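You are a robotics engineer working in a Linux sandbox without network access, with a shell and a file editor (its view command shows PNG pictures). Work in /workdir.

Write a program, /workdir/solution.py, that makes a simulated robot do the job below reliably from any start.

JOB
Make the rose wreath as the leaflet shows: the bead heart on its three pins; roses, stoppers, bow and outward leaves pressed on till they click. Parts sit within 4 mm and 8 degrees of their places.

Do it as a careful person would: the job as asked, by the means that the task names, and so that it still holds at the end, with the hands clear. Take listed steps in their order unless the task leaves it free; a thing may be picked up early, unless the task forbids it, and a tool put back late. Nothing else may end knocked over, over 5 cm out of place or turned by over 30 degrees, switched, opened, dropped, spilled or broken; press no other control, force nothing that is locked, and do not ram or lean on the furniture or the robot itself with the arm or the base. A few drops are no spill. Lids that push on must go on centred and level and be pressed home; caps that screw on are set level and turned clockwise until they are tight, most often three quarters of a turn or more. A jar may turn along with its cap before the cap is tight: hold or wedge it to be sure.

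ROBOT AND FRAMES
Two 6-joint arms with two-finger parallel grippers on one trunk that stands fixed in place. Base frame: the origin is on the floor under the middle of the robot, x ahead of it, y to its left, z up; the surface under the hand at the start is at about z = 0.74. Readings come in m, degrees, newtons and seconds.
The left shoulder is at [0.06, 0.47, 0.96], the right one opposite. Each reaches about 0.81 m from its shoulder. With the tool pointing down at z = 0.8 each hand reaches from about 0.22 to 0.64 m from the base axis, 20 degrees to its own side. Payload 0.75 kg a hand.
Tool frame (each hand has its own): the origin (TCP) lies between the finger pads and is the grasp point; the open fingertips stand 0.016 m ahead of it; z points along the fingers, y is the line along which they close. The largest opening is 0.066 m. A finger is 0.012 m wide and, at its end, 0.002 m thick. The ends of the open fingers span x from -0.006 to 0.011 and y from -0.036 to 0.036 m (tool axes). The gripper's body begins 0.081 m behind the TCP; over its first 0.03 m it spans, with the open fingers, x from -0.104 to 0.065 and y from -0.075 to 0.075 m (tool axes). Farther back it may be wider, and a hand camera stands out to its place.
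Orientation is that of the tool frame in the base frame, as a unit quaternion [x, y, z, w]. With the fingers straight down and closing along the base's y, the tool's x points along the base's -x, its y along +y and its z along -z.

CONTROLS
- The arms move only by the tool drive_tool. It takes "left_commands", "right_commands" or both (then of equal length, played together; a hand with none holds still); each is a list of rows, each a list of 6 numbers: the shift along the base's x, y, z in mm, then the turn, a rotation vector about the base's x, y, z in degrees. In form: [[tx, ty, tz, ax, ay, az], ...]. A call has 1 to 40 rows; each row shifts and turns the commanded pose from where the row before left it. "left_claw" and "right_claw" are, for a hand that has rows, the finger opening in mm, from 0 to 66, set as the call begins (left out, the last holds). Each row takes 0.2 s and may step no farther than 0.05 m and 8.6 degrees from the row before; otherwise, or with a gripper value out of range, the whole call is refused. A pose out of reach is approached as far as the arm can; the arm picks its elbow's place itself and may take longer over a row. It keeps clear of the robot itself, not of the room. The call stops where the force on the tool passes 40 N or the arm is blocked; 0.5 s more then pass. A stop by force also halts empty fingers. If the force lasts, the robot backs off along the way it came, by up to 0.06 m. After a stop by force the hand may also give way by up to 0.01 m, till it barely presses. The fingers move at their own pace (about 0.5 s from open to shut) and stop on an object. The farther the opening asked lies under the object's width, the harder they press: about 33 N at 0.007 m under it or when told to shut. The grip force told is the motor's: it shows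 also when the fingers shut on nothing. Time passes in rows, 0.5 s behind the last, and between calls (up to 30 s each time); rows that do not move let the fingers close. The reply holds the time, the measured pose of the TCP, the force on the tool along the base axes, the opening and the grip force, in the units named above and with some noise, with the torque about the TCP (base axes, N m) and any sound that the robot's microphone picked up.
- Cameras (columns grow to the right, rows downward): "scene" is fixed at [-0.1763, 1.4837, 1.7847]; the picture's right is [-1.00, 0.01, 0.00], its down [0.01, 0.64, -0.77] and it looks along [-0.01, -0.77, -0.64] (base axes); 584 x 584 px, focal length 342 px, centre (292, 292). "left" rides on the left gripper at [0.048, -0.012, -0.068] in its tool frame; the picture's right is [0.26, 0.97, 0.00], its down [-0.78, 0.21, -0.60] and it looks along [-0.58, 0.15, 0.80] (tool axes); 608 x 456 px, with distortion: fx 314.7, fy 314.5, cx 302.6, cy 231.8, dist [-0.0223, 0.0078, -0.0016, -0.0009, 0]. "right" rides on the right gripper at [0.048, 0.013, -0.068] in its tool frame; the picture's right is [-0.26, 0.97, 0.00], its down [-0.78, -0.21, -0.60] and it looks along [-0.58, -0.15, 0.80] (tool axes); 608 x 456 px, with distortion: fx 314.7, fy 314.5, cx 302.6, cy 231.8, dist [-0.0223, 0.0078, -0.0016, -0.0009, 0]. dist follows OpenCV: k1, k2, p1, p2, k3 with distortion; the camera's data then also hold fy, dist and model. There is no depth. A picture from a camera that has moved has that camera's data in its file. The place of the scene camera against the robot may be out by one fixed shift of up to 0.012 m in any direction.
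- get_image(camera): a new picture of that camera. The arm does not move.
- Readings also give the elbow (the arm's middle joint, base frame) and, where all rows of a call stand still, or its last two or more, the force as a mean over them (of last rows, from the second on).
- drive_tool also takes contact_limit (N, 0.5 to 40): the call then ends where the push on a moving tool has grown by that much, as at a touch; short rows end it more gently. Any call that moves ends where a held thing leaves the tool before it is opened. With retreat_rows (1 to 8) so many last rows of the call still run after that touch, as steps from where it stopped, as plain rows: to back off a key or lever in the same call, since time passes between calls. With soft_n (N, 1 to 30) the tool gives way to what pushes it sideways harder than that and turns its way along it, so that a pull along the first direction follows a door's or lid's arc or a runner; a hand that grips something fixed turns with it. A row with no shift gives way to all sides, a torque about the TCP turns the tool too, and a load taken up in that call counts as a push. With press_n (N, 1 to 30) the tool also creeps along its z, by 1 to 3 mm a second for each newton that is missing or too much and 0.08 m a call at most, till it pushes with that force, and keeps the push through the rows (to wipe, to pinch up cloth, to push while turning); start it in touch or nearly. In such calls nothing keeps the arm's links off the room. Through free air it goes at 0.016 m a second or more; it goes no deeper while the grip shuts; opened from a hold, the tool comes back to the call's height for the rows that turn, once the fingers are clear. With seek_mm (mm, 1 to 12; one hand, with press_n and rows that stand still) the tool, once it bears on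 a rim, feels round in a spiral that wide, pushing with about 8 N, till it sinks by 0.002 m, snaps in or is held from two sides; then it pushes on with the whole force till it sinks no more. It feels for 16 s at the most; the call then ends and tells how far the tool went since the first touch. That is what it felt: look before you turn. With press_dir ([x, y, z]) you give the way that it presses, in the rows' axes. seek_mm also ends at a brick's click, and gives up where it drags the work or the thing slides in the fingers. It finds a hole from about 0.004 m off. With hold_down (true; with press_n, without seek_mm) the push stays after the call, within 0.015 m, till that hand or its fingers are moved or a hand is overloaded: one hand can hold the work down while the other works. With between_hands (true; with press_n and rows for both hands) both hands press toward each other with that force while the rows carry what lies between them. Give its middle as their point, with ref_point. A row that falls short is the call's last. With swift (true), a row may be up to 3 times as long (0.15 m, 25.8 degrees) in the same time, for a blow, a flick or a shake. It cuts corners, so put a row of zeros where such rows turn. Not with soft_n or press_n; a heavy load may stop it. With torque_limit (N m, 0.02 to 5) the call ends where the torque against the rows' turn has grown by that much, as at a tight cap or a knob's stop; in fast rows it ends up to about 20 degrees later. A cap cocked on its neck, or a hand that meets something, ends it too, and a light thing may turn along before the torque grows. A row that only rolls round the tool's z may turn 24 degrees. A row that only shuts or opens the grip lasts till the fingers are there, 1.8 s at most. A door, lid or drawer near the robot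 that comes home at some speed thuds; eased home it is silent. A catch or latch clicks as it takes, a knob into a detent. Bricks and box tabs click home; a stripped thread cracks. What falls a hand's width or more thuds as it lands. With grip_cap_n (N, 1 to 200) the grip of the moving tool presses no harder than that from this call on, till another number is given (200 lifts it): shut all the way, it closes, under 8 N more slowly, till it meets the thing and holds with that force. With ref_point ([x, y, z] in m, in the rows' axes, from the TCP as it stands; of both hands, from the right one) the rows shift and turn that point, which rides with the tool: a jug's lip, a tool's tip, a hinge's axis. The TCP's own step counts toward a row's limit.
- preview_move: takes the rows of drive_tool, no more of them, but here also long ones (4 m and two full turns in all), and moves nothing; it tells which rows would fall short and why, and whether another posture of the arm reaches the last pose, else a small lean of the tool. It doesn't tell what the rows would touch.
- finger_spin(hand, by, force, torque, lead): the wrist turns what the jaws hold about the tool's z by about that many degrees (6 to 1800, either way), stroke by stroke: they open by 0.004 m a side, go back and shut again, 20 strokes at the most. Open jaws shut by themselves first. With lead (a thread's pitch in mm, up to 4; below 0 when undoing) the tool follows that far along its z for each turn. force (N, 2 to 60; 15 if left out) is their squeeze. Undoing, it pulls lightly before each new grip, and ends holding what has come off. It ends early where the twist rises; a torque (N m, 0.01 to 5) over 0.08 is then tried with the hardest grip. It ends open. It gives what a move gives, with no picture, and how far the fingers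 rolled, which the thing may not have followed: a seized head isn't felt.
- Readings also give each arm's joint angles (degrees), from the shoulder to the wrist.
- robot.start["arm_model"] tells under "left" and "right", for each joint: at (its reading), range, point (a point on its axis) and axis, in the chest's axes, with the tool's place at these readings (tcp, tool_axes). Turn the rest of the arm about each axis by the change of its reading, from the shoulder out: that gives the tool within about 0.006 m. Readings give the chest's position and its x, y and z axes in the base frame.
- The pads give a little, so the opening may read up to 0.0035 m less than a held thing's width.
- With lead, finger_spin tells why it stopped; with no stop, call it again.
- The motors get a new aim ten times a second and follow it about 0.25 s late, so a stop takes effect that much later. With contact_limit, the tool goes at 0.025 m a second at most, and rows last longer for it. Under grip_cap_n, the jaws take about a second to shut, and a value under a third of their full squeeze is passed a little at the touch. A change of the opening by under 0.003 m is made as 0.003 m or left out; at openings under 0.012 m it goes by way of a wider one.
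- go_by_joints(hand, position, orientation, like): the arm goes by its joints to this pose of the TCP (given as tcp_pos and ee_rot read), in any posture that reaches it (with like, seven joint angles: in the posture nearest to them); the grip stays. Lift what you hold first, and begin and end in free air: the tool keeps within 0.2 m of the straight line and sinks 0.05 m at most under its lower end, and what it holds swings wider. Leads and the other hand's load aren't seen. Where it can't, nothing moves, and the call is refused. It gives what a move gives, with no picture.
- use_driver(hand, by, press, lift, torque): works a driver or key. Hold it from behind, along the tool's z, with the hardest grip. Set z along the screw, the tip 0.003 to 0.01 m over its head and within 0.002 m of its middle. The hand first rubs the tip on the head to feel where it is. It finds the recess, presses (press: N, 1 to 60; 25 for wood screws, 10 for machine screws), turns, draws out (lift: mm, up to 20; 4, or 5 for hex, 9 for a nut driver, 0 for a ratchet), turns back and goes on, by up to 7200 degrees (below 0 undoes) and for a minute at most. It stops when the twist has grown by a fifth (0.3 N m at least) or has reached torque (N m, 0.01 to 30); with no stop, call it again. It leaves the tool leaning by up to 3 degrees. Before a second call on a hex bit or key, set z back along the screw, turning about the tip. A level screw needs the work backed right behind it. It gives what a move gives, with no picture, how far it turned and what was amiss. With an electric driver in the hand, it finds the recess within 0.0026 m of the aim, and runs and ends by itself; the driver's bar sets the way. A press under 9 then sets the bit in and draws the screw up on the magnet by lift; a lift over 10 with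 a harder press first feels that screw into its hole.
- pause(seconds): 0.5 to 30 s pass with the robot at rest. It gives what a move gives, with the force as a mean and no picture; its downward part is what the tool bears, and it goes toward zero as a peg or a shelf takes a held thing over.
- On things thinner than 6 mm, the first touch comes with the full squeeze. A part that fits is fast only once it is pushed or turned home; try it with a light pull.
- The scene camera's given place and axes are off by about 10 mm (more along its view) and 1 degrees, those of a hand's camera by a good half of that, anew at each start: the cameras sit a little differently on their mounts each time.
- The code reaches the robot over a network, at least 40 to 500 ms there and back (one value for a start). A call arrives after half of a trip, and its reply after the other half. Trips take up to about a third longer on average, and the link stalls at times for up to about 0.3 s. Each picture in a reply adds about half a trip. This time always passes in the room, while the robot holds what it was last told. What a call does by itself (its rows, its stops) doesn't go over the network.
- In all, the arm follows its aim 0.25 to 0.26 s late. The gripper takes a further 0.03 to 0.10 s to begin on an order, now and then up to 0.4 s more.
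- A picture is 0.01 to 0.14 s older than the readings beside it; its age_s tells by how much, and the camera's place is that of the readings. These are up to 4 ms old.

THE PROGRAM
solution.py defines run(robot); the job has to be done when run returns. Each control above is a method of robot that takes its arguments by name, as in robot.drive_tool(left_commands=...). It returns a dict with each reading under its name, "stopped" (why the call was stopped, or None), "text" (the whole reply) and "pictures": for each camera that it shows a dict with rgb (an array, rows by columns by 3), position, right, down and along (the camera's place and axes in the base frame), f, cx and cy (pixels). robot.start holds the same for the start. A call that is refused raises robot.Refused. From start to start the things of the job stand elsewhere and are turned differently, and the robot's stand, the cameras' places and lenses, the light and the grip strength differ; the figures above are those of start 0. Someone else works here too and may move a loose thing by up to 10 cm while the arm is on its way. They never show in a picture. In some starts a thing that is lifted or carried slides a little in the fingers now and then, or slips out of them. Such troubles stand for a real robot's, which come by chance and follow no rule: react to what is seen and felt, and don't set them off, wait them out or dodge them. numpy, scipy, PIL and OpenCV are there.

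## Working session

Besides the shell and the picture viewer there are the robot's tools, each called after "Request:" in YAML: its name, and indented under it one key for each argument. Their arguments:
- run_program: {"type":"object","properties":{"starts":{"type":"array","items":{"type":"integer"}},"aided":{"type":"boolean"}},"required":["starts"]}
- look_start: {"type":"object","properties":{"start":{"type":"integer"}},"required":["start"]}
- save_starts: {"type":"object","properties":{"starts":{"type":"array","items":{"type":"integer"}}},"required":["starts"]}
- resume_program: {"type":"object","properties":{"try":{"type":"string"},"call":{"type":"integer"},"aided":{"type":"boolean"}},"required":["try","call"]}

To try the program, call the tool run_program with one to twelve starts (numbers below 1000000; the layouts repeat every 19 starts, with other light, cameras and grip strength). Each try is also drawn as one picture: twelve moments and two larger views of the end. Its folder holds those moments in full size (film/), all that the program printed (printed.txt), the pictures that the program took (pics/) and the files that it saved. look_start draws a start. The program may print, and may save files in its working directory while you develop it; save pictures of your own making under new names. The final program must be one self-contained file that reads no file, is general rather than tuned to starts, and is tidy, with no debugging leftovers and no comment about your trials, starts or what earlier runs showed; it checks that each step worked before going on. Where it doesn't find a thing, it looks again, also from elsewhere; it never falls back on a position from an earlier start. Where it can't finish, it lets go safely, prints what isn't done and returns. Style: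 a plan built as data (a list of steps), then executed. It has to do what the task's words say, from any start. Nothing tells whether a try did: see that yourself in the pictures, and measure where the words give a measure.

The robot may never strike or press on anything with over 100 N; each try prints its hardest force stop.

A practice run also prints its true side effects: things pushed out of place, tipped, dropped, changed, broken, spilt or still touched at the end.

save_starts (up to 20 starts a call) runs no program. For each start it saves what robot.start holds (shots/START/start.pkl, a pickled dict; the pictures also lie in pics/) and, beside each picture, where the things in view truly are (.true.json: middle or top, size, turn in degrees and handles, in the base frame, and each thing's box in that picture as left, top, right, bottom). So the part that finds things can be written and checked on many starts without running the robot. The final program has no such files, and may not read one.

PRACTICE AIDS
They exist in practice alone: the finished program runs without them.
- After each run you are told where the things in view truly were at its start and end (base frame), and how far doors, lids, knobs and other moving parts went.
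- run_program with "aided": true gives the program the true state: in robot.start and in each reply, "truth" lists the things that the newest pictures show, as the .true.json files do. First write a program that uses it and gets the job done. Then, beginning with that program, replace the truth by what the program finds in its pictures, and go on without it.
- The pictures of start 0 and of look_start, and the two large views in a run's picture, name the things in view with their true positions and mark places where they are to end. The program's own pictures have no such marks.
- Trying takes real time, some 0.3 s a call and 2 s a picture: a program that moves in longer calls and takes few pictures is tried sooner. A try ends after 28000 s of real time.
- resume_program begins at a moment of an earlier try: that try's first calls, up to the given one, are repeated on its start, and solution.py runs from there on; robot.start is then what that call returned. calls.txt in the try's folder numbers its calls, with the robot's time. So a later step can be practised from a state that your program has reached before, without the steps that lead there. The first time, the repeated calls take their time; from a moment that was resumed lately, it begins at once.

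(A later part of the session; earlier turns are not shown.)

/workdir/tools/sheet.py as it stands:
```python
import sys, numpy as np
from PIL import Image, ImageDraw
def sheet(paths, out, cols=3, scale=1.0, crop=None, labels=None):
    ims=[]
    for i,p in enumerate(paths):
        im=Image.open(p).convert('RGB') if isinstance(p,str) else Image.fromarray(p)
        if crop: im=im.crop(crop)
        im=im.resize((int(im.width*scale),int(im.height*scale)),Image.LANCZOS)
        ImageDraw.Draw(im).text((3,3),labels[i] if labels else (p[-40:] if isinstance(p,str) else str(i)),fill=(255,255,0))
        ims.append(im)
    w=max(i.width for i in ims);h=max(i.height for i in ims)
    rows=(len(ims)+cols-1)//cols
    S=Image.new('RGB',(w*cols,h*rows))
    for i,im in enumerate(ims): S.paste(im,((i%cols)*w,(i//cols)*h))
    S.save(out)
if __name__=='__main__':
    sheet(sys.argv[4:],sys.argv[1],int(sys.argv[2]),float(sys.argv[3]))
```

View /workdir/view/scenes.png

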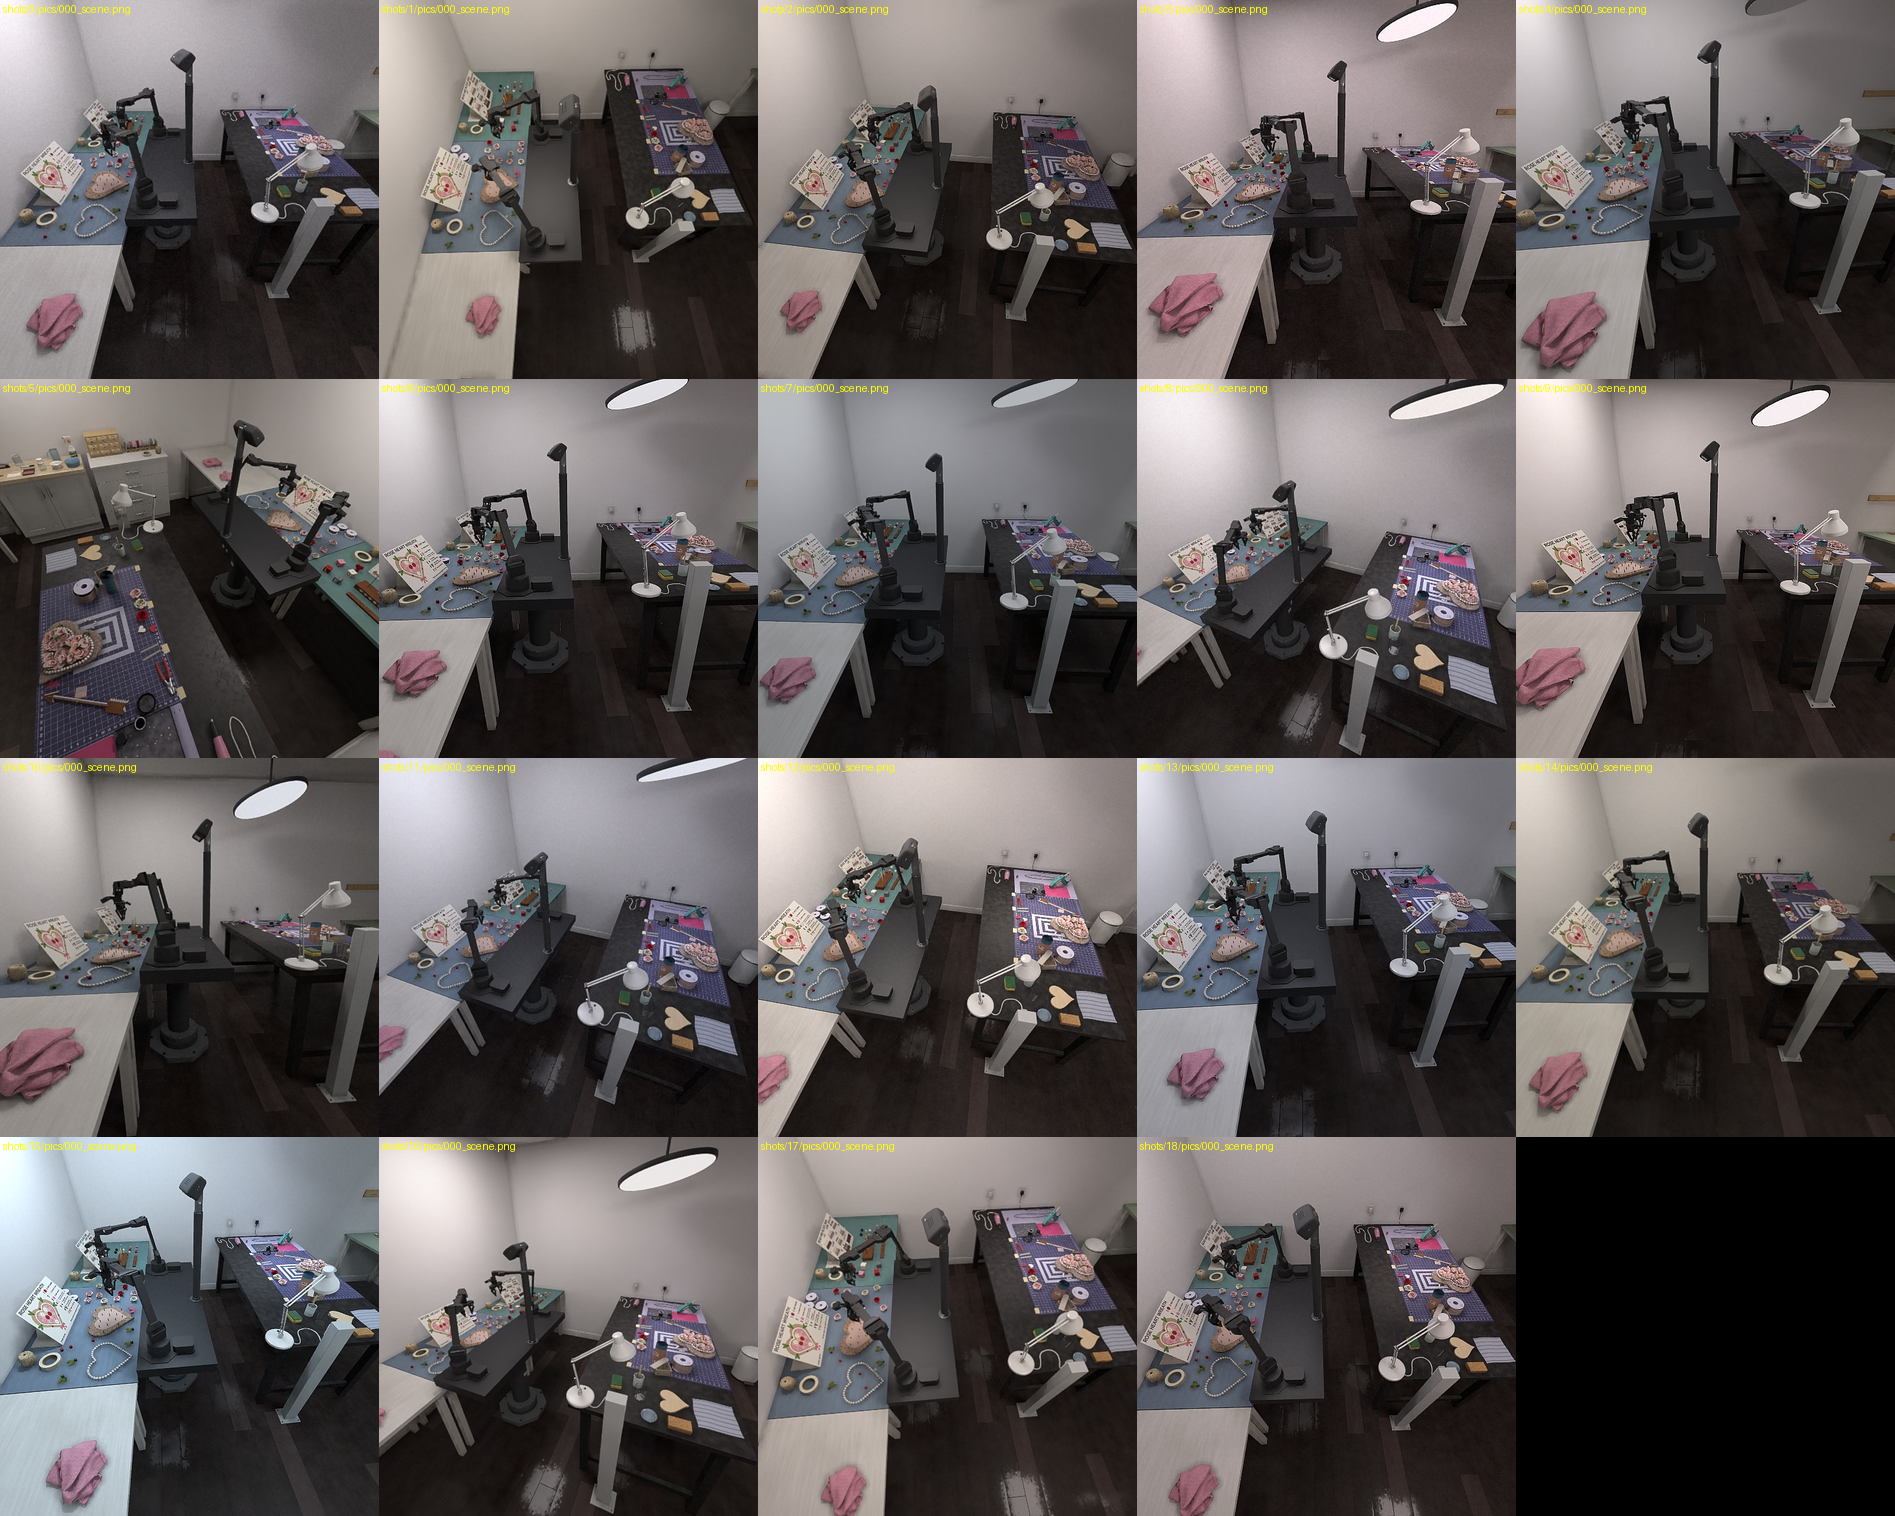

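View /workdir/view/lefts.png

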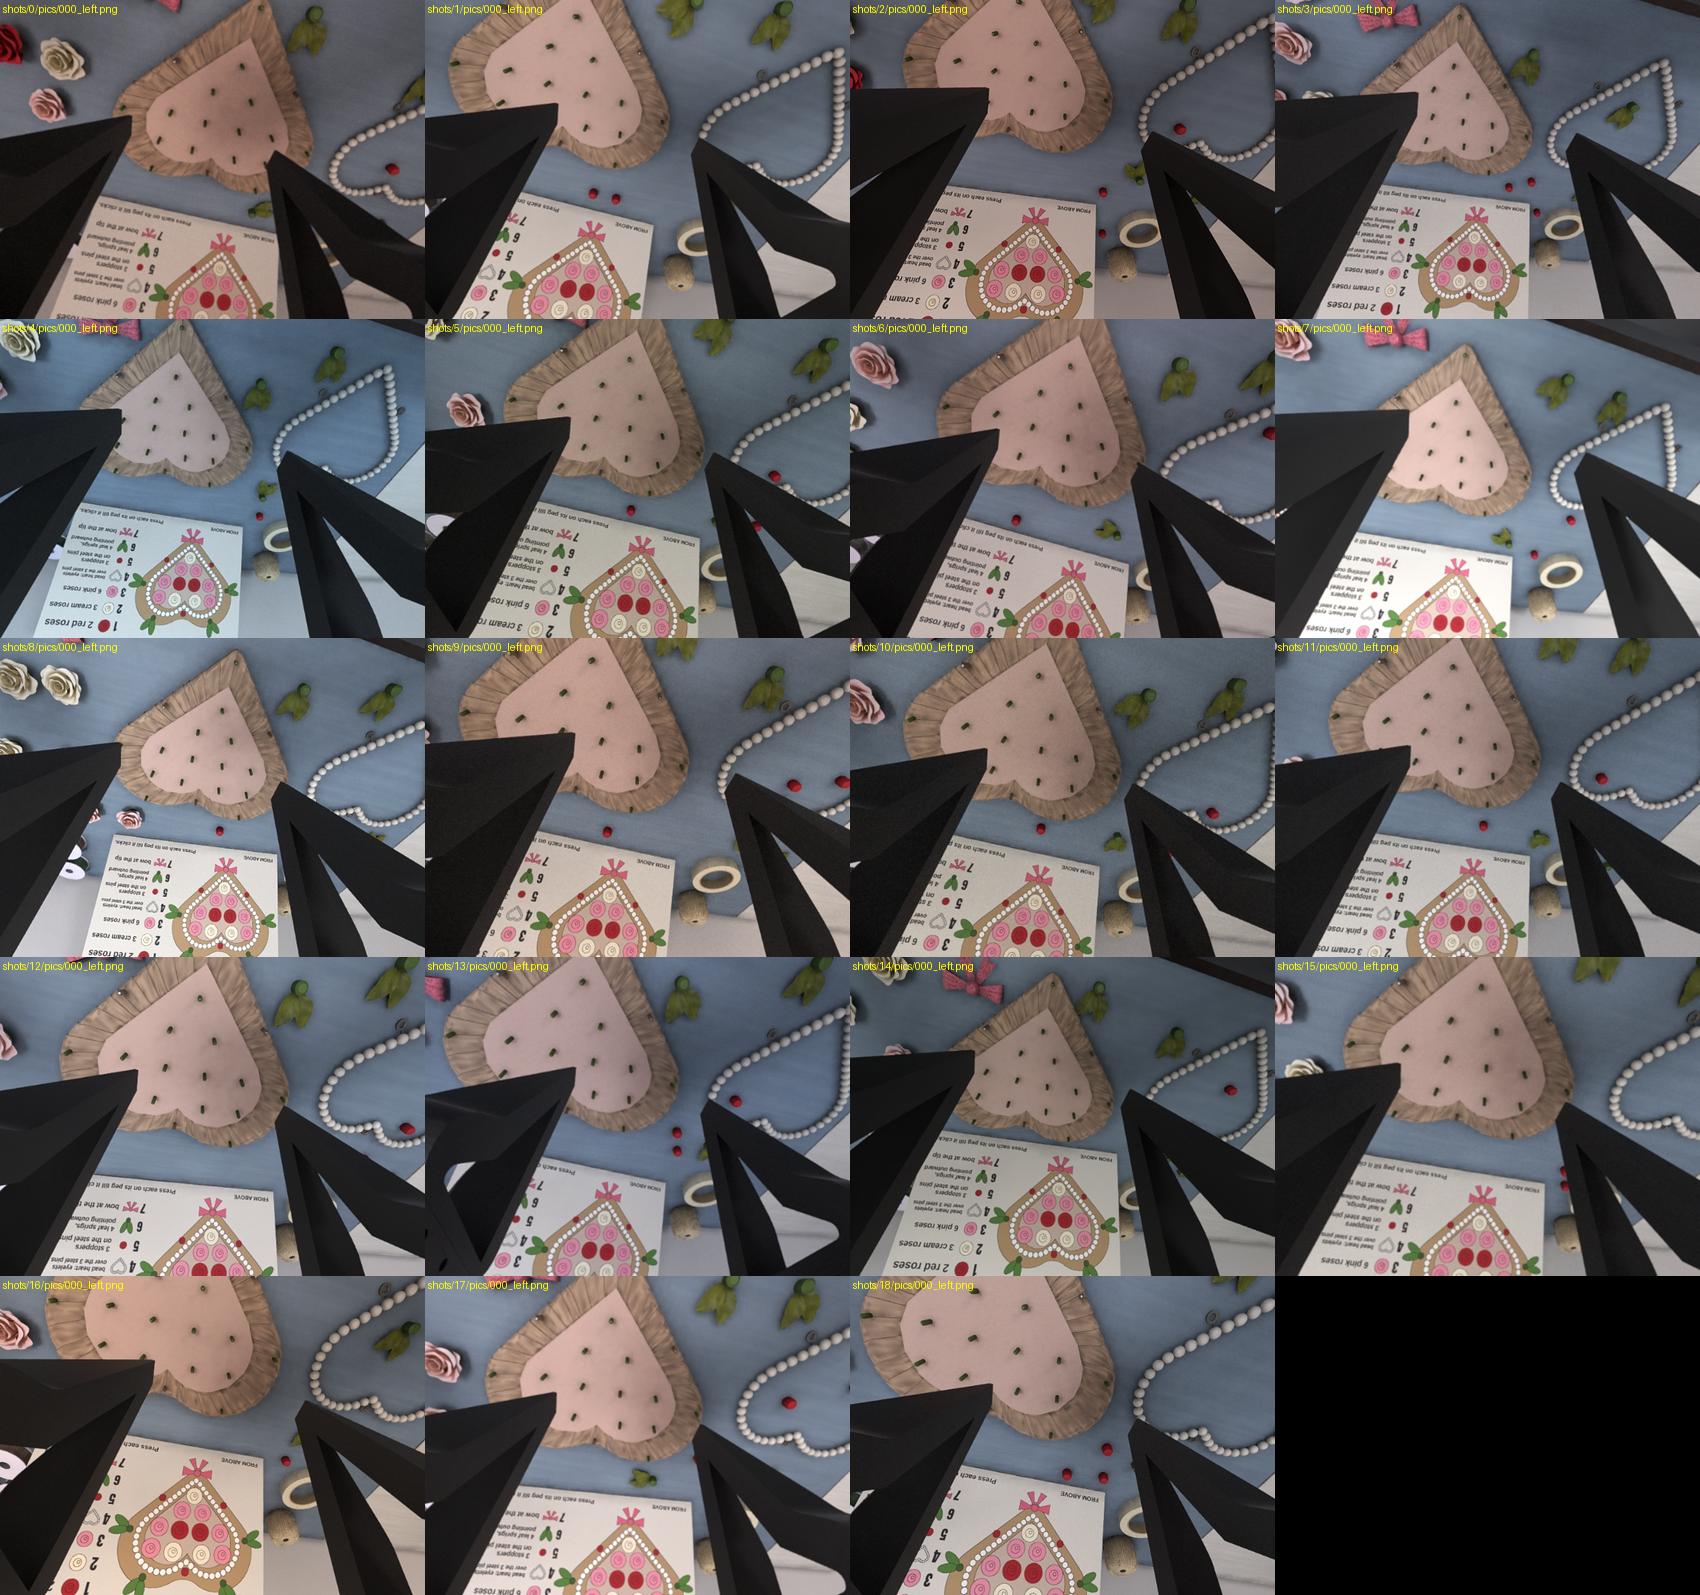

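```bash
cd /workdir; python3 - <<'E'
from PIL import Image
import pickle, numpy as np
from scipy.spatial.transform import Rotation as R
im=Image.open('shots/4/pics/000_left.png').crop((50,250,370,456)).rotate(180).resize((1280,824),Image.LANCZOS); im.save('view/a.png')
np.set_printoptions(precision=4,suppress=True,linewidth=200)
for i in range(19):
    d=pickle.load(open(f'shots/{i}/start.pkl','rb'))
    s=''
    for h in ['left','right']:
        Rt=R.from_quat(d[h+'_ee_rot']).as_matrix(); p=d['pictures'][h]
        s+=f"{Rt.T@(p['position']-d[h+'_tcp_pos'])} {Rt.T@p['along']} {p['f']} {p['cx']} {p['cy']} {p['dist'][:2]}|"
    print(i,s)
E
```

```text
0 [ 0.0475 -0.013  -0.0688] [-0.5756  0.1521  0.8034] 314.7 302.6 231.8 [-0.0223  0.0078]|[ 0.0468  0.0128 -0.0675] [-0.576  -0.1519  0.8032] 314.7 302.6 231.8 [-0.0223  0.0078]|
1 [ 0.0473 -0.0124 -0.0688] [-0.5773  0.1517  0.8024] 314.7 302.6 231.8 [-0.0223  0.0078]|[ 0.0483  0.013  -0.0676] [-0.5769 -0.1544  0.8021] 314.7 302.6 231.8 [-0.0223  0.0078]|
2 [ 0.0477 -0.0134 -0.0688] [-0.5757  0.1529  0.8032] 314.7 302.6 231.8 [-0.0223  0.0078]|[ 0.047   0.0124 -0.0677] [-0.5754 -0.1529  0.8034] 314.7 302.6 231.8 [-0.0223  0.0078]|
3 [ 0.0481 -0.0125 -0.0692] [-0.5777  0.1547  0.8014] 314.7 302.6 231.8 [-0.0223  0.0078]|[ 0.0476  0.0117 -0.0671] [-0.5785 -0.1507  0.8017] 314.7 302.6 231.8 [-0.0223  0.0078]|
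4 [ 0.0479 -0.0131 -0.0688] [-0.5759  0.1522  0.8033] 314.7 302.6 231.8 [-0.0223  0.0078]|[ 0.0472  0.012  -0.0677] [-0.578  -0.1532  0.8015] 314.7 302.6 231.8 [-0.0223  0.0078]|
5 [ 0.0468 -0.0125 -0.0691] [-0.5782  0.1503  0.8019] 314.7 302.6 231.8 [-0.0223  0.0078]|[ 0.0481  0.0138 -0.0673] [-0.5782 -0.1543  0.8012] 314.7 302.6 231.8 [-0.0223  0.0078]|
6 [ 0.0476 -0.0134 -0.0685] [-0.5766  0.1524  0.8027] 314.7 302.6 231.8 [-0.0223  0.0078]|[ 0.0469  0.0132 -0.0676] [-0.5756 -0.1531  0.8032] 314.7 302.6 231.8 [-0.0223  0.0078]|
7 [ 0.047  -0.0128 -0.0687] [-0.5756  0.1532  0.8032] 314.7 302.6 231.8 [-0.0223  0.0078]|[ 0.0479  0.0135 -0.0672] [-0.5773 -0.1514  0.8024] 314.7 302.6 231.8 [-0.0223  0.0078]|
8 [ 0.0481 -0.0125 -0.0689] [-0.5753  0.1522  0.8037] 314.7 302.6 231.8 [-0.0223  0.0078]|[ 0.047   0.012  -0.0675] [-0.5755 -0.1543  0.8031] 314.7 302.6 231.8 [-0.0223  0.0078]|
9 [ 0.0478 -0.0122 -0.0689] [-0.5769  0.1527  0.8024] 314.7 302.6 231.8 [-0.0223  0.0078]|[ 0.0485  0.0118 -0.0672] [-0.5759 -0.1536  0.8029] 314.7 302.6 231.8 [-0.0223  0.0078]|
10 [ 0.0473 -0.0128 -0.0688] [-0.5776  0.1521  0.802 ] 314.7 302.6 231.8 [-0.0223  0.0078]|[ 0.0467  0.0135 -0.0676] [-0.577  -0.1547  0.802 ] 314.7 302.6 231.8 [-0.0223  0.0078]|
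11 [ 0.0479 -0.0132 -0.0688] [-0.5771  0.1514  0.8025] 314.7 302.6 231.8 [-0.0223  0.0078]|[ 0.0466  0.0125 -0.0674] [-0.5772 -0.1528  0.8021] 314.7 302.6 231.8 [-0.0223  0.0078]|
12 [ 0.0481 -0.0124 -0.0692] [-0.5787  0.1516  0.8013] 314.7 302.6 231.8 [-0.0223  0.0078]|[ 0.0481  0.0118 -0.0673] [-0.5793 -0.1552  0.8002] 314.7 302.6 231.8 [-0.0223  0.0078]|
13 [ 0.0474 -0.012  -0.0685] [-0.5771  0.1518  0.8023] 314.7 302.6 231.8 [-0.0223  0.0078]|[ 0.0483  0.0119 -0.0675] [-0.577  -0.1537  0.8022] 314.7 302.6 231.8 [-0.0223  0.0078]|
14 [ 0.0473 -0.0129 -0.0686] [-0.5759  0.1509  0.8034] 314.7 302.6 231.8 [-0.0223  0.0078]|[ 0.0473  0.0134 -0.0675] [-0.5767 -0.1535  0.8025] 314.7 302.6 231.8 [-0.0223  0.0078]|
15 [ 0.0472 -0.0126 -0.0688] [-0.5764  0.1527  0.8028] 314.7 302.6 231.8 [-0.0223  0.0078]|[ 0.0475  0.0137 -0.0674] [-0.5771 -0.1507  0.8027] 314.7 302.6 231.8 [-0.0223  0.0078]|
16 [ 0.0483 -0.0129 -0.0683] [-0.5777  0.1525  0.8018] 314.7 302.6 231.8 [-0.0223  0.0078]|[ 0.0466  0.0116 -0.0676] [-0.5786 -0.1537  0.801 ] 314.7 302.6 231.8 [-0.0223  0.0078]|
17 [ 0.047  -0.012  -0.0686] [-0.5766  0.1525  0.8027] 314.7 302.6 231.8 [-0.0223  0.0078]|[ 0.0476  0.0134 -0.0675] [-0.5775 -0.153   0.8019] 314.7 302.6 231.8 [-0.0223  0.0078]|
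18 [ 0.0475 -0.0129 -0.0693] [-0.5758  0.1541  0.803 ] 314.7 302.6 231.8 [-0.0223  0.0078]|[ 0.0463  0.0131 -0.0675] [-0.5763 -0.1522  0.803 ] 314.7 302.6 231.8 [-0.0223  0.0078]|
```

View /workdir/view/a.png

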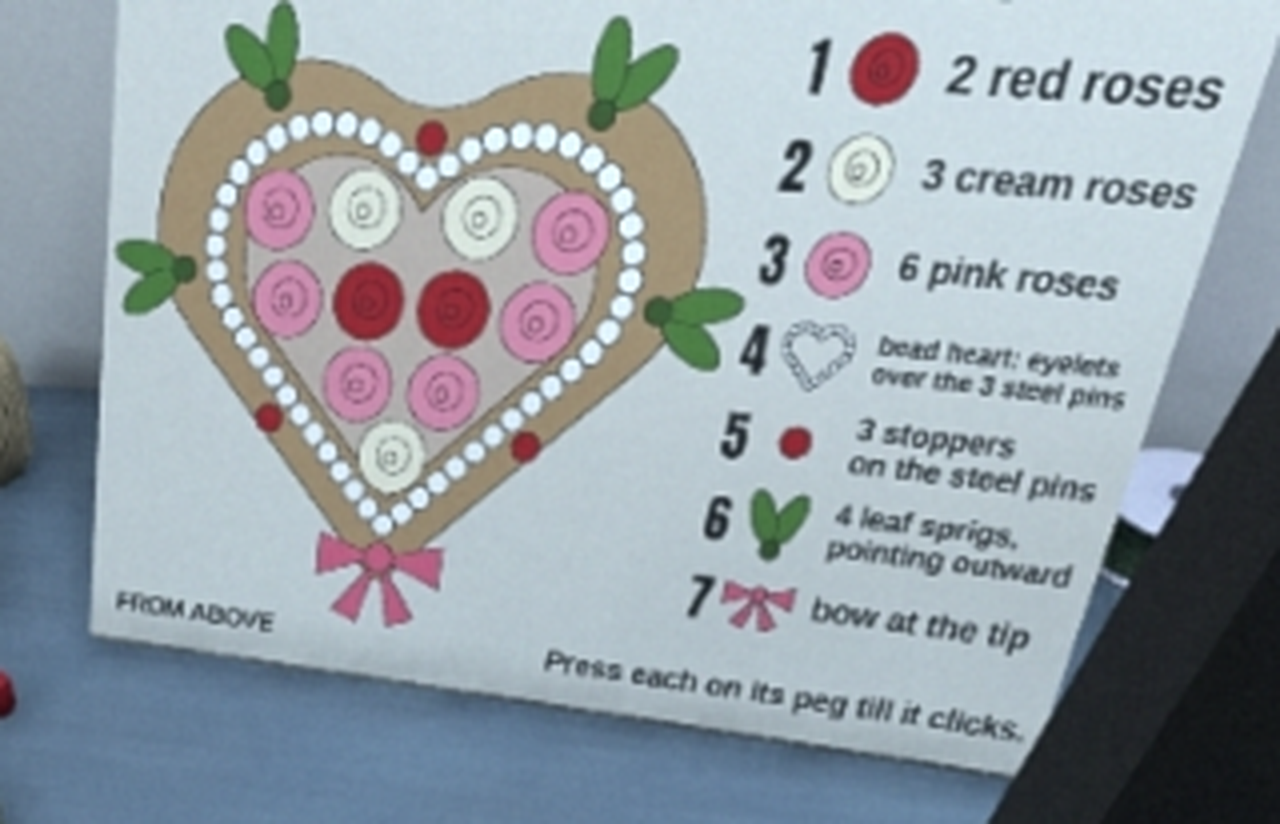

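```bash
cd /workdir; cat > solution.py <<'E'
import numpy as np, pickle, os, time
from scipy.spatial.transform import Rotation as R
np.set_printoptions(precision=4,suppress=True,linewidth=200)
DOWN=np.array([[-1,0,0],[0,1,0],[0,0,-1.]])
LOG=[]
def run(robot):
    print(os.getcwd(), os.listdir('.'), os.path.exists('/workdir/tools'))
    print([a for a in dir(robot) if not a.startswith('_')])
    st=robot.start
    cmd={h:[np.array(st[h+'_tcp_pos']),R.from_quat(st[h+'_ee_rot'])] for h in ['left','right']}
    def move(h,p,Rm=None,claw=None,step=0.04,still=1):
        p=np.array(p,float); Rn=cmd[h][1] if Rm is None else R.from_matrix(Rm)
        d=p-cmd[h][0]; rv=(Rn*cmd[h][1].inv()).as_rotvec(degrees=True)
        n=int(max(1,np.ceil(np.linalg.norm(d)/step),np.ceil(np.linalg.norm(rv)/8)))
        rows=[list(d*1000/n)+list(rv/n)]*n+[[0]*6]*still
        kw={h+'_commands':rows}
        if claw is not None: kw[h+'_claw']=claw
        t=time.time()
        r=robot.drive_tool(**kw)
        cmd[h]=[p,Rn]
        e=(R.from_quat(r[h+'_ee_rot'])*Rn.inv()).as_rotvec(degrees=True)
        print(h,p,'err',1000*(np.array(r[h+'_tcp_pos'])-p),e,r[h+'_ft_force'],r[h+'_grip_width'],r['stopped'],list(r.get('pictures',{})),r['clock'],round(time.time()-t,2))
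        return r
    def snap(h,tag):
        r=robot.get_image(camera=h)
        LOG.append((tag,h,r))
        return r
    r=move('left',[0.33,0.2,1.0],DOWN)
    print(r['text'])
    r=snap('left','a'); print(r['text'], r.keys())
    print(st.get('truth'))
    for w in [66,40,20,0]:
        move('left',[0.33,0.2,1.0],DOWN,claw=w,still=4); snap('left',f'w{w}')
        move('right',[0.30,-0.15,1.0],DOWN,claw=w,still=4); snap('right',f'w{w}')
    Ry=lambda a:R.from_euler('y',a,degrees=True).as_matrix()
    Rz=lambda a:R.from_euler('z',a,degrees=True).as_matrix()
    move('left',[0.33,0.2,1.0],DOWN,claw=66)
    for p in [[0.33,0.17,0.95],[0.33,0.17,0.88],[0.33,0.17,0.83],[0.40,0.17,0.83],[0.47,0.17,0.83],[0.25,0.17,0.83],[0.264,0.244,0.82],[0.264,0.244,0.79],[0.33,0.5,0.95],[0.33,0.5,0.83],[0.45,0.5,0.80],[0.55,0.5,0.85],[0.4,0.4,1.0]]:
        r=move('left',p,DOWN); snap('left','p')
        print(r.get('truth') and [(t['name'],t['centre']) for t in r['truth']])
    for p in [[0.33,-0.1,0.95],[0.378,-0.063,0.88],[0.378,-0.063,0.82],[0.25,0.05,0.88],[0.22,0.05,0.80],[0.33,0.17,0.95],[0.33,0.17,0.88],[0.33,0.17,0.83],[0.40,0.17,0.83],[0.3,-0.1,1.0]]:
        r=move('right',p,DOWN,claw=66); snap('right','p')
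    pickle.dump(LOG,open('log.pkl','wb'))
E
```

```text
(no output)
```

Request:
run_program:
  starts: [0]
  aided: true

```text
start 0: the program ran to its end; ended at 63 s after 65 calls; force stops 0; side effects: none; picture: runs/003_start0/film.png
truly, at the start (base frame, m): pegged heart form middle [0.392, 0.17, 0.762], turned -90.0 degrees; leaf sprig middle [0.28, 0.443, 0.75], turned -76.0 degrees; leaf sprig middle [0.264, 0.244, 0.75], turned -80.0 degrees; leaf sprig middle [0.57, 0.576, 0.75], turned -151.0 degrees; leaf sprig middle [0.594, 0.311, 0.75], turned 27.0 degrees; eyelet bead heart middle [0.373, 0.52, 0.747], turned -88.0 degrees; cream silk rose middle [0.378, -0.063, 0.76], turned -17.0 degrees; cream silk rose middle [0.261, -0.055, 0.76], turned -43.0 degrees; cream silk rose middle [0.555, -0.237, 0.76], turned -19.0 degrees; pink silk rose middle [0.261, -0.135, 0.76], turned 51.0 degrees; pink silk rose middle [0.445, -0.245, 0.76], turned 2.0 degrees; red silk rose middle [0.238, -0.227, 0.76], turned 146.0 degrees; red silk rose middle [0.378, -0.136, 0.76], turned 170.0 degrees; pink silk rose middle [0.606, -0.157, 0.76], turned -16.0 degrees; pink silk rose middle [0.576, -0.078, 0.76], turned -92.0 degrees; pink silk rose middle [0.347, -0.216, 0.76], turned -53.0 degrees
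truly, at the end (base frame, m): pegged heart form middle [0.392, 0.17, 0.762], turned -90.0 degrees; leaf sprig middle [0.28, 0.443, 0.75], turned -76.0 degrees; leaf sprig middle [0.264, 0.244, 0.75], turned -80.0 degrees; leaf sprig middle [0.57, 0.576, 0.75], turned -151.0 degrees; leaf sprig middle [0.594, 0.311, 0.75], turned 27.0 degrees; eyelet bead heart middle [0.373, 0.52, 0.747], turned -88.0 degrees; cream silk rose middle [0.378, -0.063, 0.76], turned -17.0 degrees; cream silk rose middle [0.271, -0.073, 0.76], turned -20.0 degrees; cream silk rose middle [0.555, -0.237, 0.76], turned -19.0 degrees; pink silk rose middle [0.261, -0.135, 0.76], turned 51.0 degrees; pink silk rose middle [0.445, -0.245, 0.76], turned 2.0 degrees; red silk rose middle [0.238, -0.227, 0.76], turned 146.0 degrees; red silk rose middle [0.378, -0.136, 0.76], turned 170.0 degrees; pink silk rose middle [0.606, -0.157, 0.76], turned -16.0 degrees; pink silk rose middle [0.576, -0.078, 0.76], turned -92.0 degrees; pink silk rose middle [0.347, -0.216, 0.76], turned -53.0 degrees
75]), ('leaf sprig', [0.57, 0.576, 0.75]), ('leaf sprig', [0.594, 0.311, 0.75]), ('eyelet bead heart', [0.373, 0.52, 0.747]), ('cream silk rose', [0.378, -0.063, 0.76]), ('cream silk rose', [0.261, -0.055, 0.76]), ('cream silk rose', [0.555, -0.237, 0.76]), ('pink silk rose', [0.261, -0.135, 0.76]), ('pink silk rose', [0.445, -0.245, 0.76]), ('red silk rose', [0.238, -0.227, 0.76]), ('red silk rose', [0.378, -0.136, 0.76]), ('pink silk rose', [0.606, -0.157, 0.76]), ('pink silk rose', [0.576, -0.078, 0.76]), ('pink silk rose', [0.347, -0.216, 0.76])]
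left [0.4 0.4 1. ] err [ 3.2 -2.2  2.6] [-0.9167  0.3438  0.    ] [5.2, -0.7, 0.9] 0.0657 None [] 44.1 1.2
[('pegged heart form', [0.392, 0.17, 0.762]), ('leaf sprig', [0.28, 0.443, 0.75]), ('leaf sprig', [0.264, 0.244, 0.75]), ('leaf sprig', [0.57, 0.576, 0.75]), ('leaf sprig', [0.594, 0.311, 0.75]), ('eyelet bead heart', [0.373, 0.52, 0.747]), ('cream silk rose', [0.378, -0.063, 0.76]), ('cream silk rose', [0.261, -0.055, 0.76]), ('cream silk rose', [0.555, -0.237, 0.76]), ('pink silk rose', [0.261, -0.135, 0.76]), ('pink silk rose', [0.445, -0.245, 0.76]), ('red silk rose', [0.238, -0.227, 0.76]), ('red silk rose', [0.378, -0.136, 0.76]), ('pink silk rose', [0.606, -0.157, 0.76]), ('pink silk rose', [0.576, -0.078, 0.76]), ('pink silk rose', [0.347, -0.216, 0.76])]
right [ 0.33 -0.1   0.95] err [-2.9 -4.8  2.5] [ 0.      0.     -0.2292] [-2.1, -4.5, -1.5] 0.0657 None [] 45.7 0.73
right [ 0.378 -0.063  0.88 ] err [-4.2 -4.1  3.3] [-0.1146  0.     -0.1146] [-4.1, -4.0, 0.7] 0.0657 None [] 47.5 0.78
right [ 0.378 -0.063  0.82 ] err [-2.9 -1.2  6.7] [ 0.4584 -0.3438 -0.1146] [-0.3, 0.9, 1.5] 0.0657 None [] 49.1 0.69
right [0.25 0.05 0.88] err [-3.2 -3.3 -0.2] [-0.2292 -0.1146  0.2292] [-3.0, -5.3, -0.6] 0.0657 None [] 51.3 1.0
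right [0.22 0.05 0.8 ] err [ 1.1 -4.1  3.2] [ 0.4584 -0.4584  0.    ] [-0.7, 0.9, 1.8] 0.0657 None [] 53.1 0.75
right [0.33 0.17 0.95] err [-72.  -77.  -95.4] [-0.2292 -0.2292  0.1146] [-1.8, -3.5, 0.3] 0.0657 None [] 54.8 0.75
right [0.33 0.17 0.88] err [ -74.  -83. -108.] [-1.1459  0.1146  0.2292] [2.6, 8.1, -2.5] 0.0657 None [] 56.4 0.66
right [0.33 0.17 0.83] err [-71.5 -77.7 -68.6] [ 0.5729 -0.5729  0.3438] [-4.2, -9.7, 26.0] 0.0659 None [] 58.0 0.89
right [0.4  0.17 0.83] err [-140.8  -76.2  -69. ] [ 0.4584 -0.1146  0.8021] [-6.3, -9.8, 27.2] 0.0659 None [] 59.2 0.85
right [ 0.3 -0.1  1. ] err [-126.2  -79.3  -89.8] [ 0.3438 -0.4584  0.    ] [0.3, 3.7, 0.1] 0.0657 None [] 62.2 1.91
```

```bash
cd /workdir; ls runs/003_start0 runs/003_start0/pics runs/003_start0/film| head -120 | tr '\n' ' '; cut -c1-220 runs/003_start0/printed.txt | grep -v "^\[('pegged" | head -90; head -20 runs/003_start0/calls.txt | cut -c1-200
```

```text
runs/003_start0: calls.txt film film.png log.pkl pics printed.txt solution.py  runs/003_start0/film: 00_0s.png 01_5s.png 02_12s.png 03_18s.png 04_25s.png 05_30s.png 06_36s.png 07_42s.png 08_48s.png 09_53s.png 10_58s.png 11_63s.png  runs/003_start0/pics: 000_left.json 000_left.png 000_right.json 000_right.png 000_scene.json 000_scene.png 002_left.json 002_left.png 004_left.json 004_left.png 007_right.json 007_right.png 009_left.json 009_left.png 011_right.json 011_right.png 014_left.json 014_left.png 016_right.json 016_right.png 018_left.json 018_left.png 021_right.json 021_right.png 024_left.json 024_left.png 026_left.json 026_left.png 029_left.json 029_left.png 031_left.json 031_left.png 033_left.json 033_left.png 036_left.json 036_left.png 038_left.json 038_left.png 040_left.json 040_left.png 043_left.json 043_left.png 045_left.json 045_left.png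 047_left.json 047_left.png 050_left.json 050_left.png 052_left.json 052_left.png 054_right.json 054_right.png 057_right.json 057_right.png 059_right.json 059_right.png 061_right.json 061_right.png 064_right.json 064_right.png 066_right.json 066_right.png 068_right.json 068_right.png 070_right.json 070_right.png 073_right.json 073_right.png 075_right.json 075_right.png /workdir/runs/003_start0 ['.link', 'solution.py', 'printed.txt', 'pics'] True
['Refused', 'start']
left [0.33 0.2  1.  ] err [-0.5 -1.7 -3.3] [ 0.1146  0.3438 -0.2292] [3.6, -3.5, 1.5] 0.0659 None [] 1.2 0.69
clock: 1.2
left_tcp_pos: [0.3295, 0.1983, 0.9967]
left_ee_rot: [0.002, 1.0, 0.001, -0.003]
left_ft_force: [3.6, -3.5, 1.5]
left_wrist_torque: [0.07, 0.0, 0.03]
left_grip_width: 0.0659
left_grasp_force: 0.0
left_joint angles: [45.1, 5.8, 0.0, 95.0, 0.2, 79.6, 44.7]
left_elbow: [0.1229, 0.4069, 1.2521]
right_tcp_pos: [0.2706, -0.1018, 1.0562]
right_ee_rot: [-0.002, 1.0, -0.011, -0.007]
right_ft_force: [-0.9, -0.7, -1.1]
right_wrist_torque: [0.06, -0.04, 0.03]
right_grip_width: 0.0659
right_grasp_force: 0.2
right_joint angles: [60.2, 13.9, 0.0, 72.4, 0.1, 95.2, 60.0]
right_elbow: [0.1248, -0.3571, 1.237]
left joints allow a turn about the tool's z of: [220.0, -130.0]
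chest position: [0.0001, 0.0001, 0.9598]
chest axes: [[1.0, 0.0, 0.0], [0.0, 1.0, 0.0], [0.0, 0.0, 1.0]]
taken dict_keys(['stopped', 'text', 'taken', 'truth', 'pictures'])
[{'name': 'pegged heart form', 'centre': [0.392, 0.17, 0.762], 'size': [0.339, 0.302, 0.044], 'yaw': -90.0, 'tilt': 0, 'foot_top_z': [0.74, 0.784]}, {'name': 'leaf sprig', 'centre': [0.28, 0.443, 0.75], 'size': [0.047, 0
left [0.33 0.2  1.  ] err [-0.6 -1.4 -3.4] [ 0.1146  0.3438 -0.2292] [3.6, -3.6, 1.6] 0.0659 None [] 3.2 0.9
right [ 0.3  -0.15  1.  ] err [-2.3 -1.5 -2.5] [-0.3438  0.3438 -0.2292] [2.5, 3.4, 1.1] 0.0659 None [] 5.4 1.03
left [0.33 0.2  1.  ] err [-0.9 -0.8 -3.4] [ 0.2292  0.4584 -0.2292] [1.2, 0.3, -0.9] 0.0401 None [] 7.6 1.02
right [ 0.3  -0.15  1.  ] err [-2.3 -1.8 -2.4] [-0.2292  0.3438 -0.1146] [2.2, 2.6, 0.5] 0.0401 None [] 9.8 0.93
left [0.33 0.2  1.  ] err [-0.6 -0.8 -3.8] [ 0.      0.3438 -0.2292] [1.6, -2.3, 0.6] 0.0199 None [] 11.9 0.96
right [ 0.3  -0.15  1.  ] err [-2.2 -2.  -2.3] [-0.2292  0.3438 -0.1146] [2.3, 2.7, 0.5] 0.0199 None [] 14.1 0.96
left [0.33 0.2  1.  ] err [-0.8 -0.2 -3.2] [ 0.1146  0.4584 -0.2292] [0.0, -1.0, -0.1] 0.0 None [] 16.3 1.04
right [ 0.3  -0.15  1.  ] err [-2.1 -1.8 -2.2] [-0.1146  0.2292 -0.2292] [2.9, 3.2, 0.6] 0.0 None [] 18.5 1.08
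left [0.33 0.2  1.  ] err [-0.3  0.8 -3.1] [ 0.3438  0.2292 -0.2292] [2.7, -1.3, 0.1] 0.0657 None [] 20.3 0.85
left [0.33 0.17 0.95] err [1.3 1.2 4.8] [-0.4584 -0.5729 -0.1146] [-0.4, 0.5, 1.3] 0.0657 None [] 21.6 0.72
left [0.33 0.17 0.88] err [0.9 0.5 4.6] [-0.8021 -0.4584  0.1146] [0.3, -0.3, 2.3] 0.0657 None [] 23.2 0.7
left [0.33 0.17 0.83] err [-0.3  1.9  6.1] [-0.6875 -0.4584  0.1146] [0.6, -0.6, 2.3] 0.0657 None [] 24.8 0.78
left [0.4  0.17 0.83] err [-5.6  2.8  1.8] [-0.1146  0.      0.    ] [-4.5, 3.9, 0.9] 0.0657 None [] 26.4 0.78
left [0.47 0.17 0.83] err [-6.6  1.5  1.5] [-0.1146  0.2292  0.1146] [-3.9, 3.3, 0.6] 0.0657 None [] 27.9 0.75
left [0.25 0.17 0.83] err [ 1.3  0.6 -1.6] [0.1146 0.     0.1146] [2.3, -2.6, -1.4] 0.0657 None [] 30.3 1.13
left [0.264 0.244 0.82 ] err [-1.1 -1.   3. ] [-0.1146 -0.1146 -0.1146] [1.4, -3.8, -0.6] 0.0657 None [] 31.9 0.72
left [0.264 0.244 0.79 ] err [ 0.  -1.4  7.9] [-0.8021 -0.6875 -0.2292] [0.3, -0.7, 1.3] 0.0657 None [] 33.3 0.68
left [0.33 0.5  0.95] err [-3.2 -2.8 -0.3] [-1.1459  0.5729 -0.1146] [-2.2, -0.3, -1.9] 0.0657 None [] 36.1 1.3
left [0.33 0.5  0.83] err [ 0.8 -1.1  5.8] [-1.0313 -0.5729 -0.2292] [-0.1, -1.1, 1.0] 0.0657 None [] 37.9 0.78
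left [0.45 0.5  0.8 ] err [-6.4  1.1  1.6] [-1.2605  0.2292  0.1146] [-4.1, -0.6, 0.9] 0.0657 None [] 39.9 0.92
left [0.55 0.5  0.85] err [-5.7  2.  -0.2] [-1.2604  0.4583  0.1146] [-4.4, 0.1, 0.2] 0.0657 None [] 41.7 0.9
left [0.4 0.4 1. ] err [ 3.2 -2.2  2.6] [-0.9167  0.3438  0.    ] [5.2, -0.7, 0.9] 0.0657 None [] 44.1 1.2
right [ 0.33 -0.1   0.95] err [-2.9 -4.8  2.5] [ 0.      0.     -0.2292] [-2.1, -4.5, -1.5] 0.0657 None [] 45.7 0.73
right [ 0.378 -0.063  0.88 ] err [-4.2 -4.1  3.3] [-0.1146  0.     -0.1146] [-4.1, -4.0, 0.7] 0.0657 None [] 47.5 0.78
right [ 0.378 -0.063  0.82 ] err [-2.9 -1.2  6.7] [ 0.4584 -0.3438 -0.1146] [-0.3, 0.9, 1.5] 0.0657 None [] 49.1 0.69
right [0.25 0.05 0.88] err [-3.2 -3.3 -0.2] [-0.2292 -0.1146  0.2292] [-3.0, -5.3, -0.6] 0.0657 None [] 51.3 1.0
right [0.22 0.05 0.8 ] err [ 1.1 -4.1  3.2] [ 0.4584 -0.4584  0.    ] [-0.7, 0.9, 1.8] 0.0657 None [] 53.1 0.75
right [0.33 0.17 0.95] err [-72.  -77.  -95.4] [-0.2292 -0.2292  0.1146] [-1.8, -3.5, 0.3] 0.0657 None [] 54.8 0.75
right [0.33 0.17 0.88] err [ -74.  -83. -108.] [-1.1459  0.1146  0.2292] [2.6, 8.1, -2.5] 0.0657 None [] 56.4 0.66
right [0.33 0.17 0.83] err [-71.5 -77.7 -68.6] [ 0.5729 -0.5729  0.3438] [-4.2, -9.7, 26.0] 0.0659 None [] 58.0 0.89
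right [0.4  0.17 0.83] err [-140.8  -76.2  -69. ] [ 0.4584 -0.1146  0.8021] [-6.3, -9.8, 27.2] 0.0659 None [] 59.2 0.85
right [ 0.3 -0.1  1. ] err [-126.2  -79.3  -89.8] [ 0.3438 -0.4584  0.    ] [0.3, 3.7, 0.1] 0.0657 None [] 62.2 1.91
1 1.2 s drive_tool
2 1.4 s get_image
3 3.2 s drive_tool
4 3.4 s get_image
5 5.4 s drive_tool
6 5.6 s get_image
7 7.6 s drive_tool
8 7.8 s get_image
9 9.8 s drive_tool
10 9.9 s get_image
11 11.9 s drive_tool
12 12.1 s get_image
13 14.1 s drive_tool
14 14.3 s get_image
15 16.3 s drive_tool
16 16.5 s get_image
17 18.5 s drive_tool
18 18.7 s get_image
19 20.3 s drive_tool
20 21.6 s drive_tool
```

View /workdir/runs/003_start0/film.png

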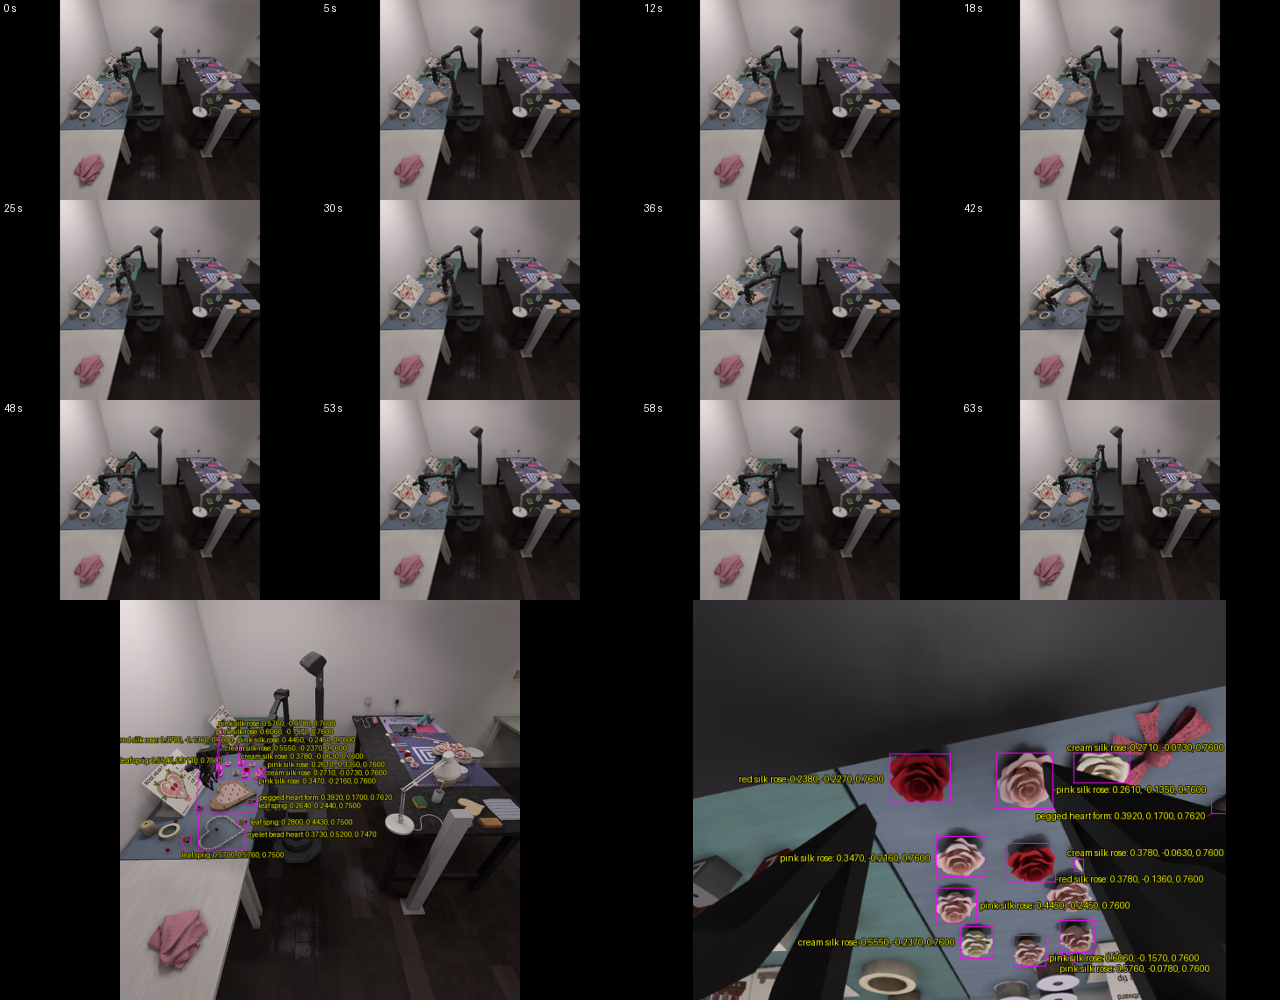

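```bash
cd /workdir; P=runs/003_start0/pics; python3 tools/sheet.py view/a.png 3 1 $P/004_left.png $P/009_left.png $P/018_left.png $P/007_right.png $P/011_right.png $P/021_right.png;  python3 tools/sheet.py view/b.png 3 1 $P/0{24,26,29,31,33,36,38,40,43}_left.png; python3 tools/sheet.py view/c.png 3 1 $P/0{45,47,50,52}_left.png $P/0{54,57,59,61,64}_right.png
```

```text
(no output)
```

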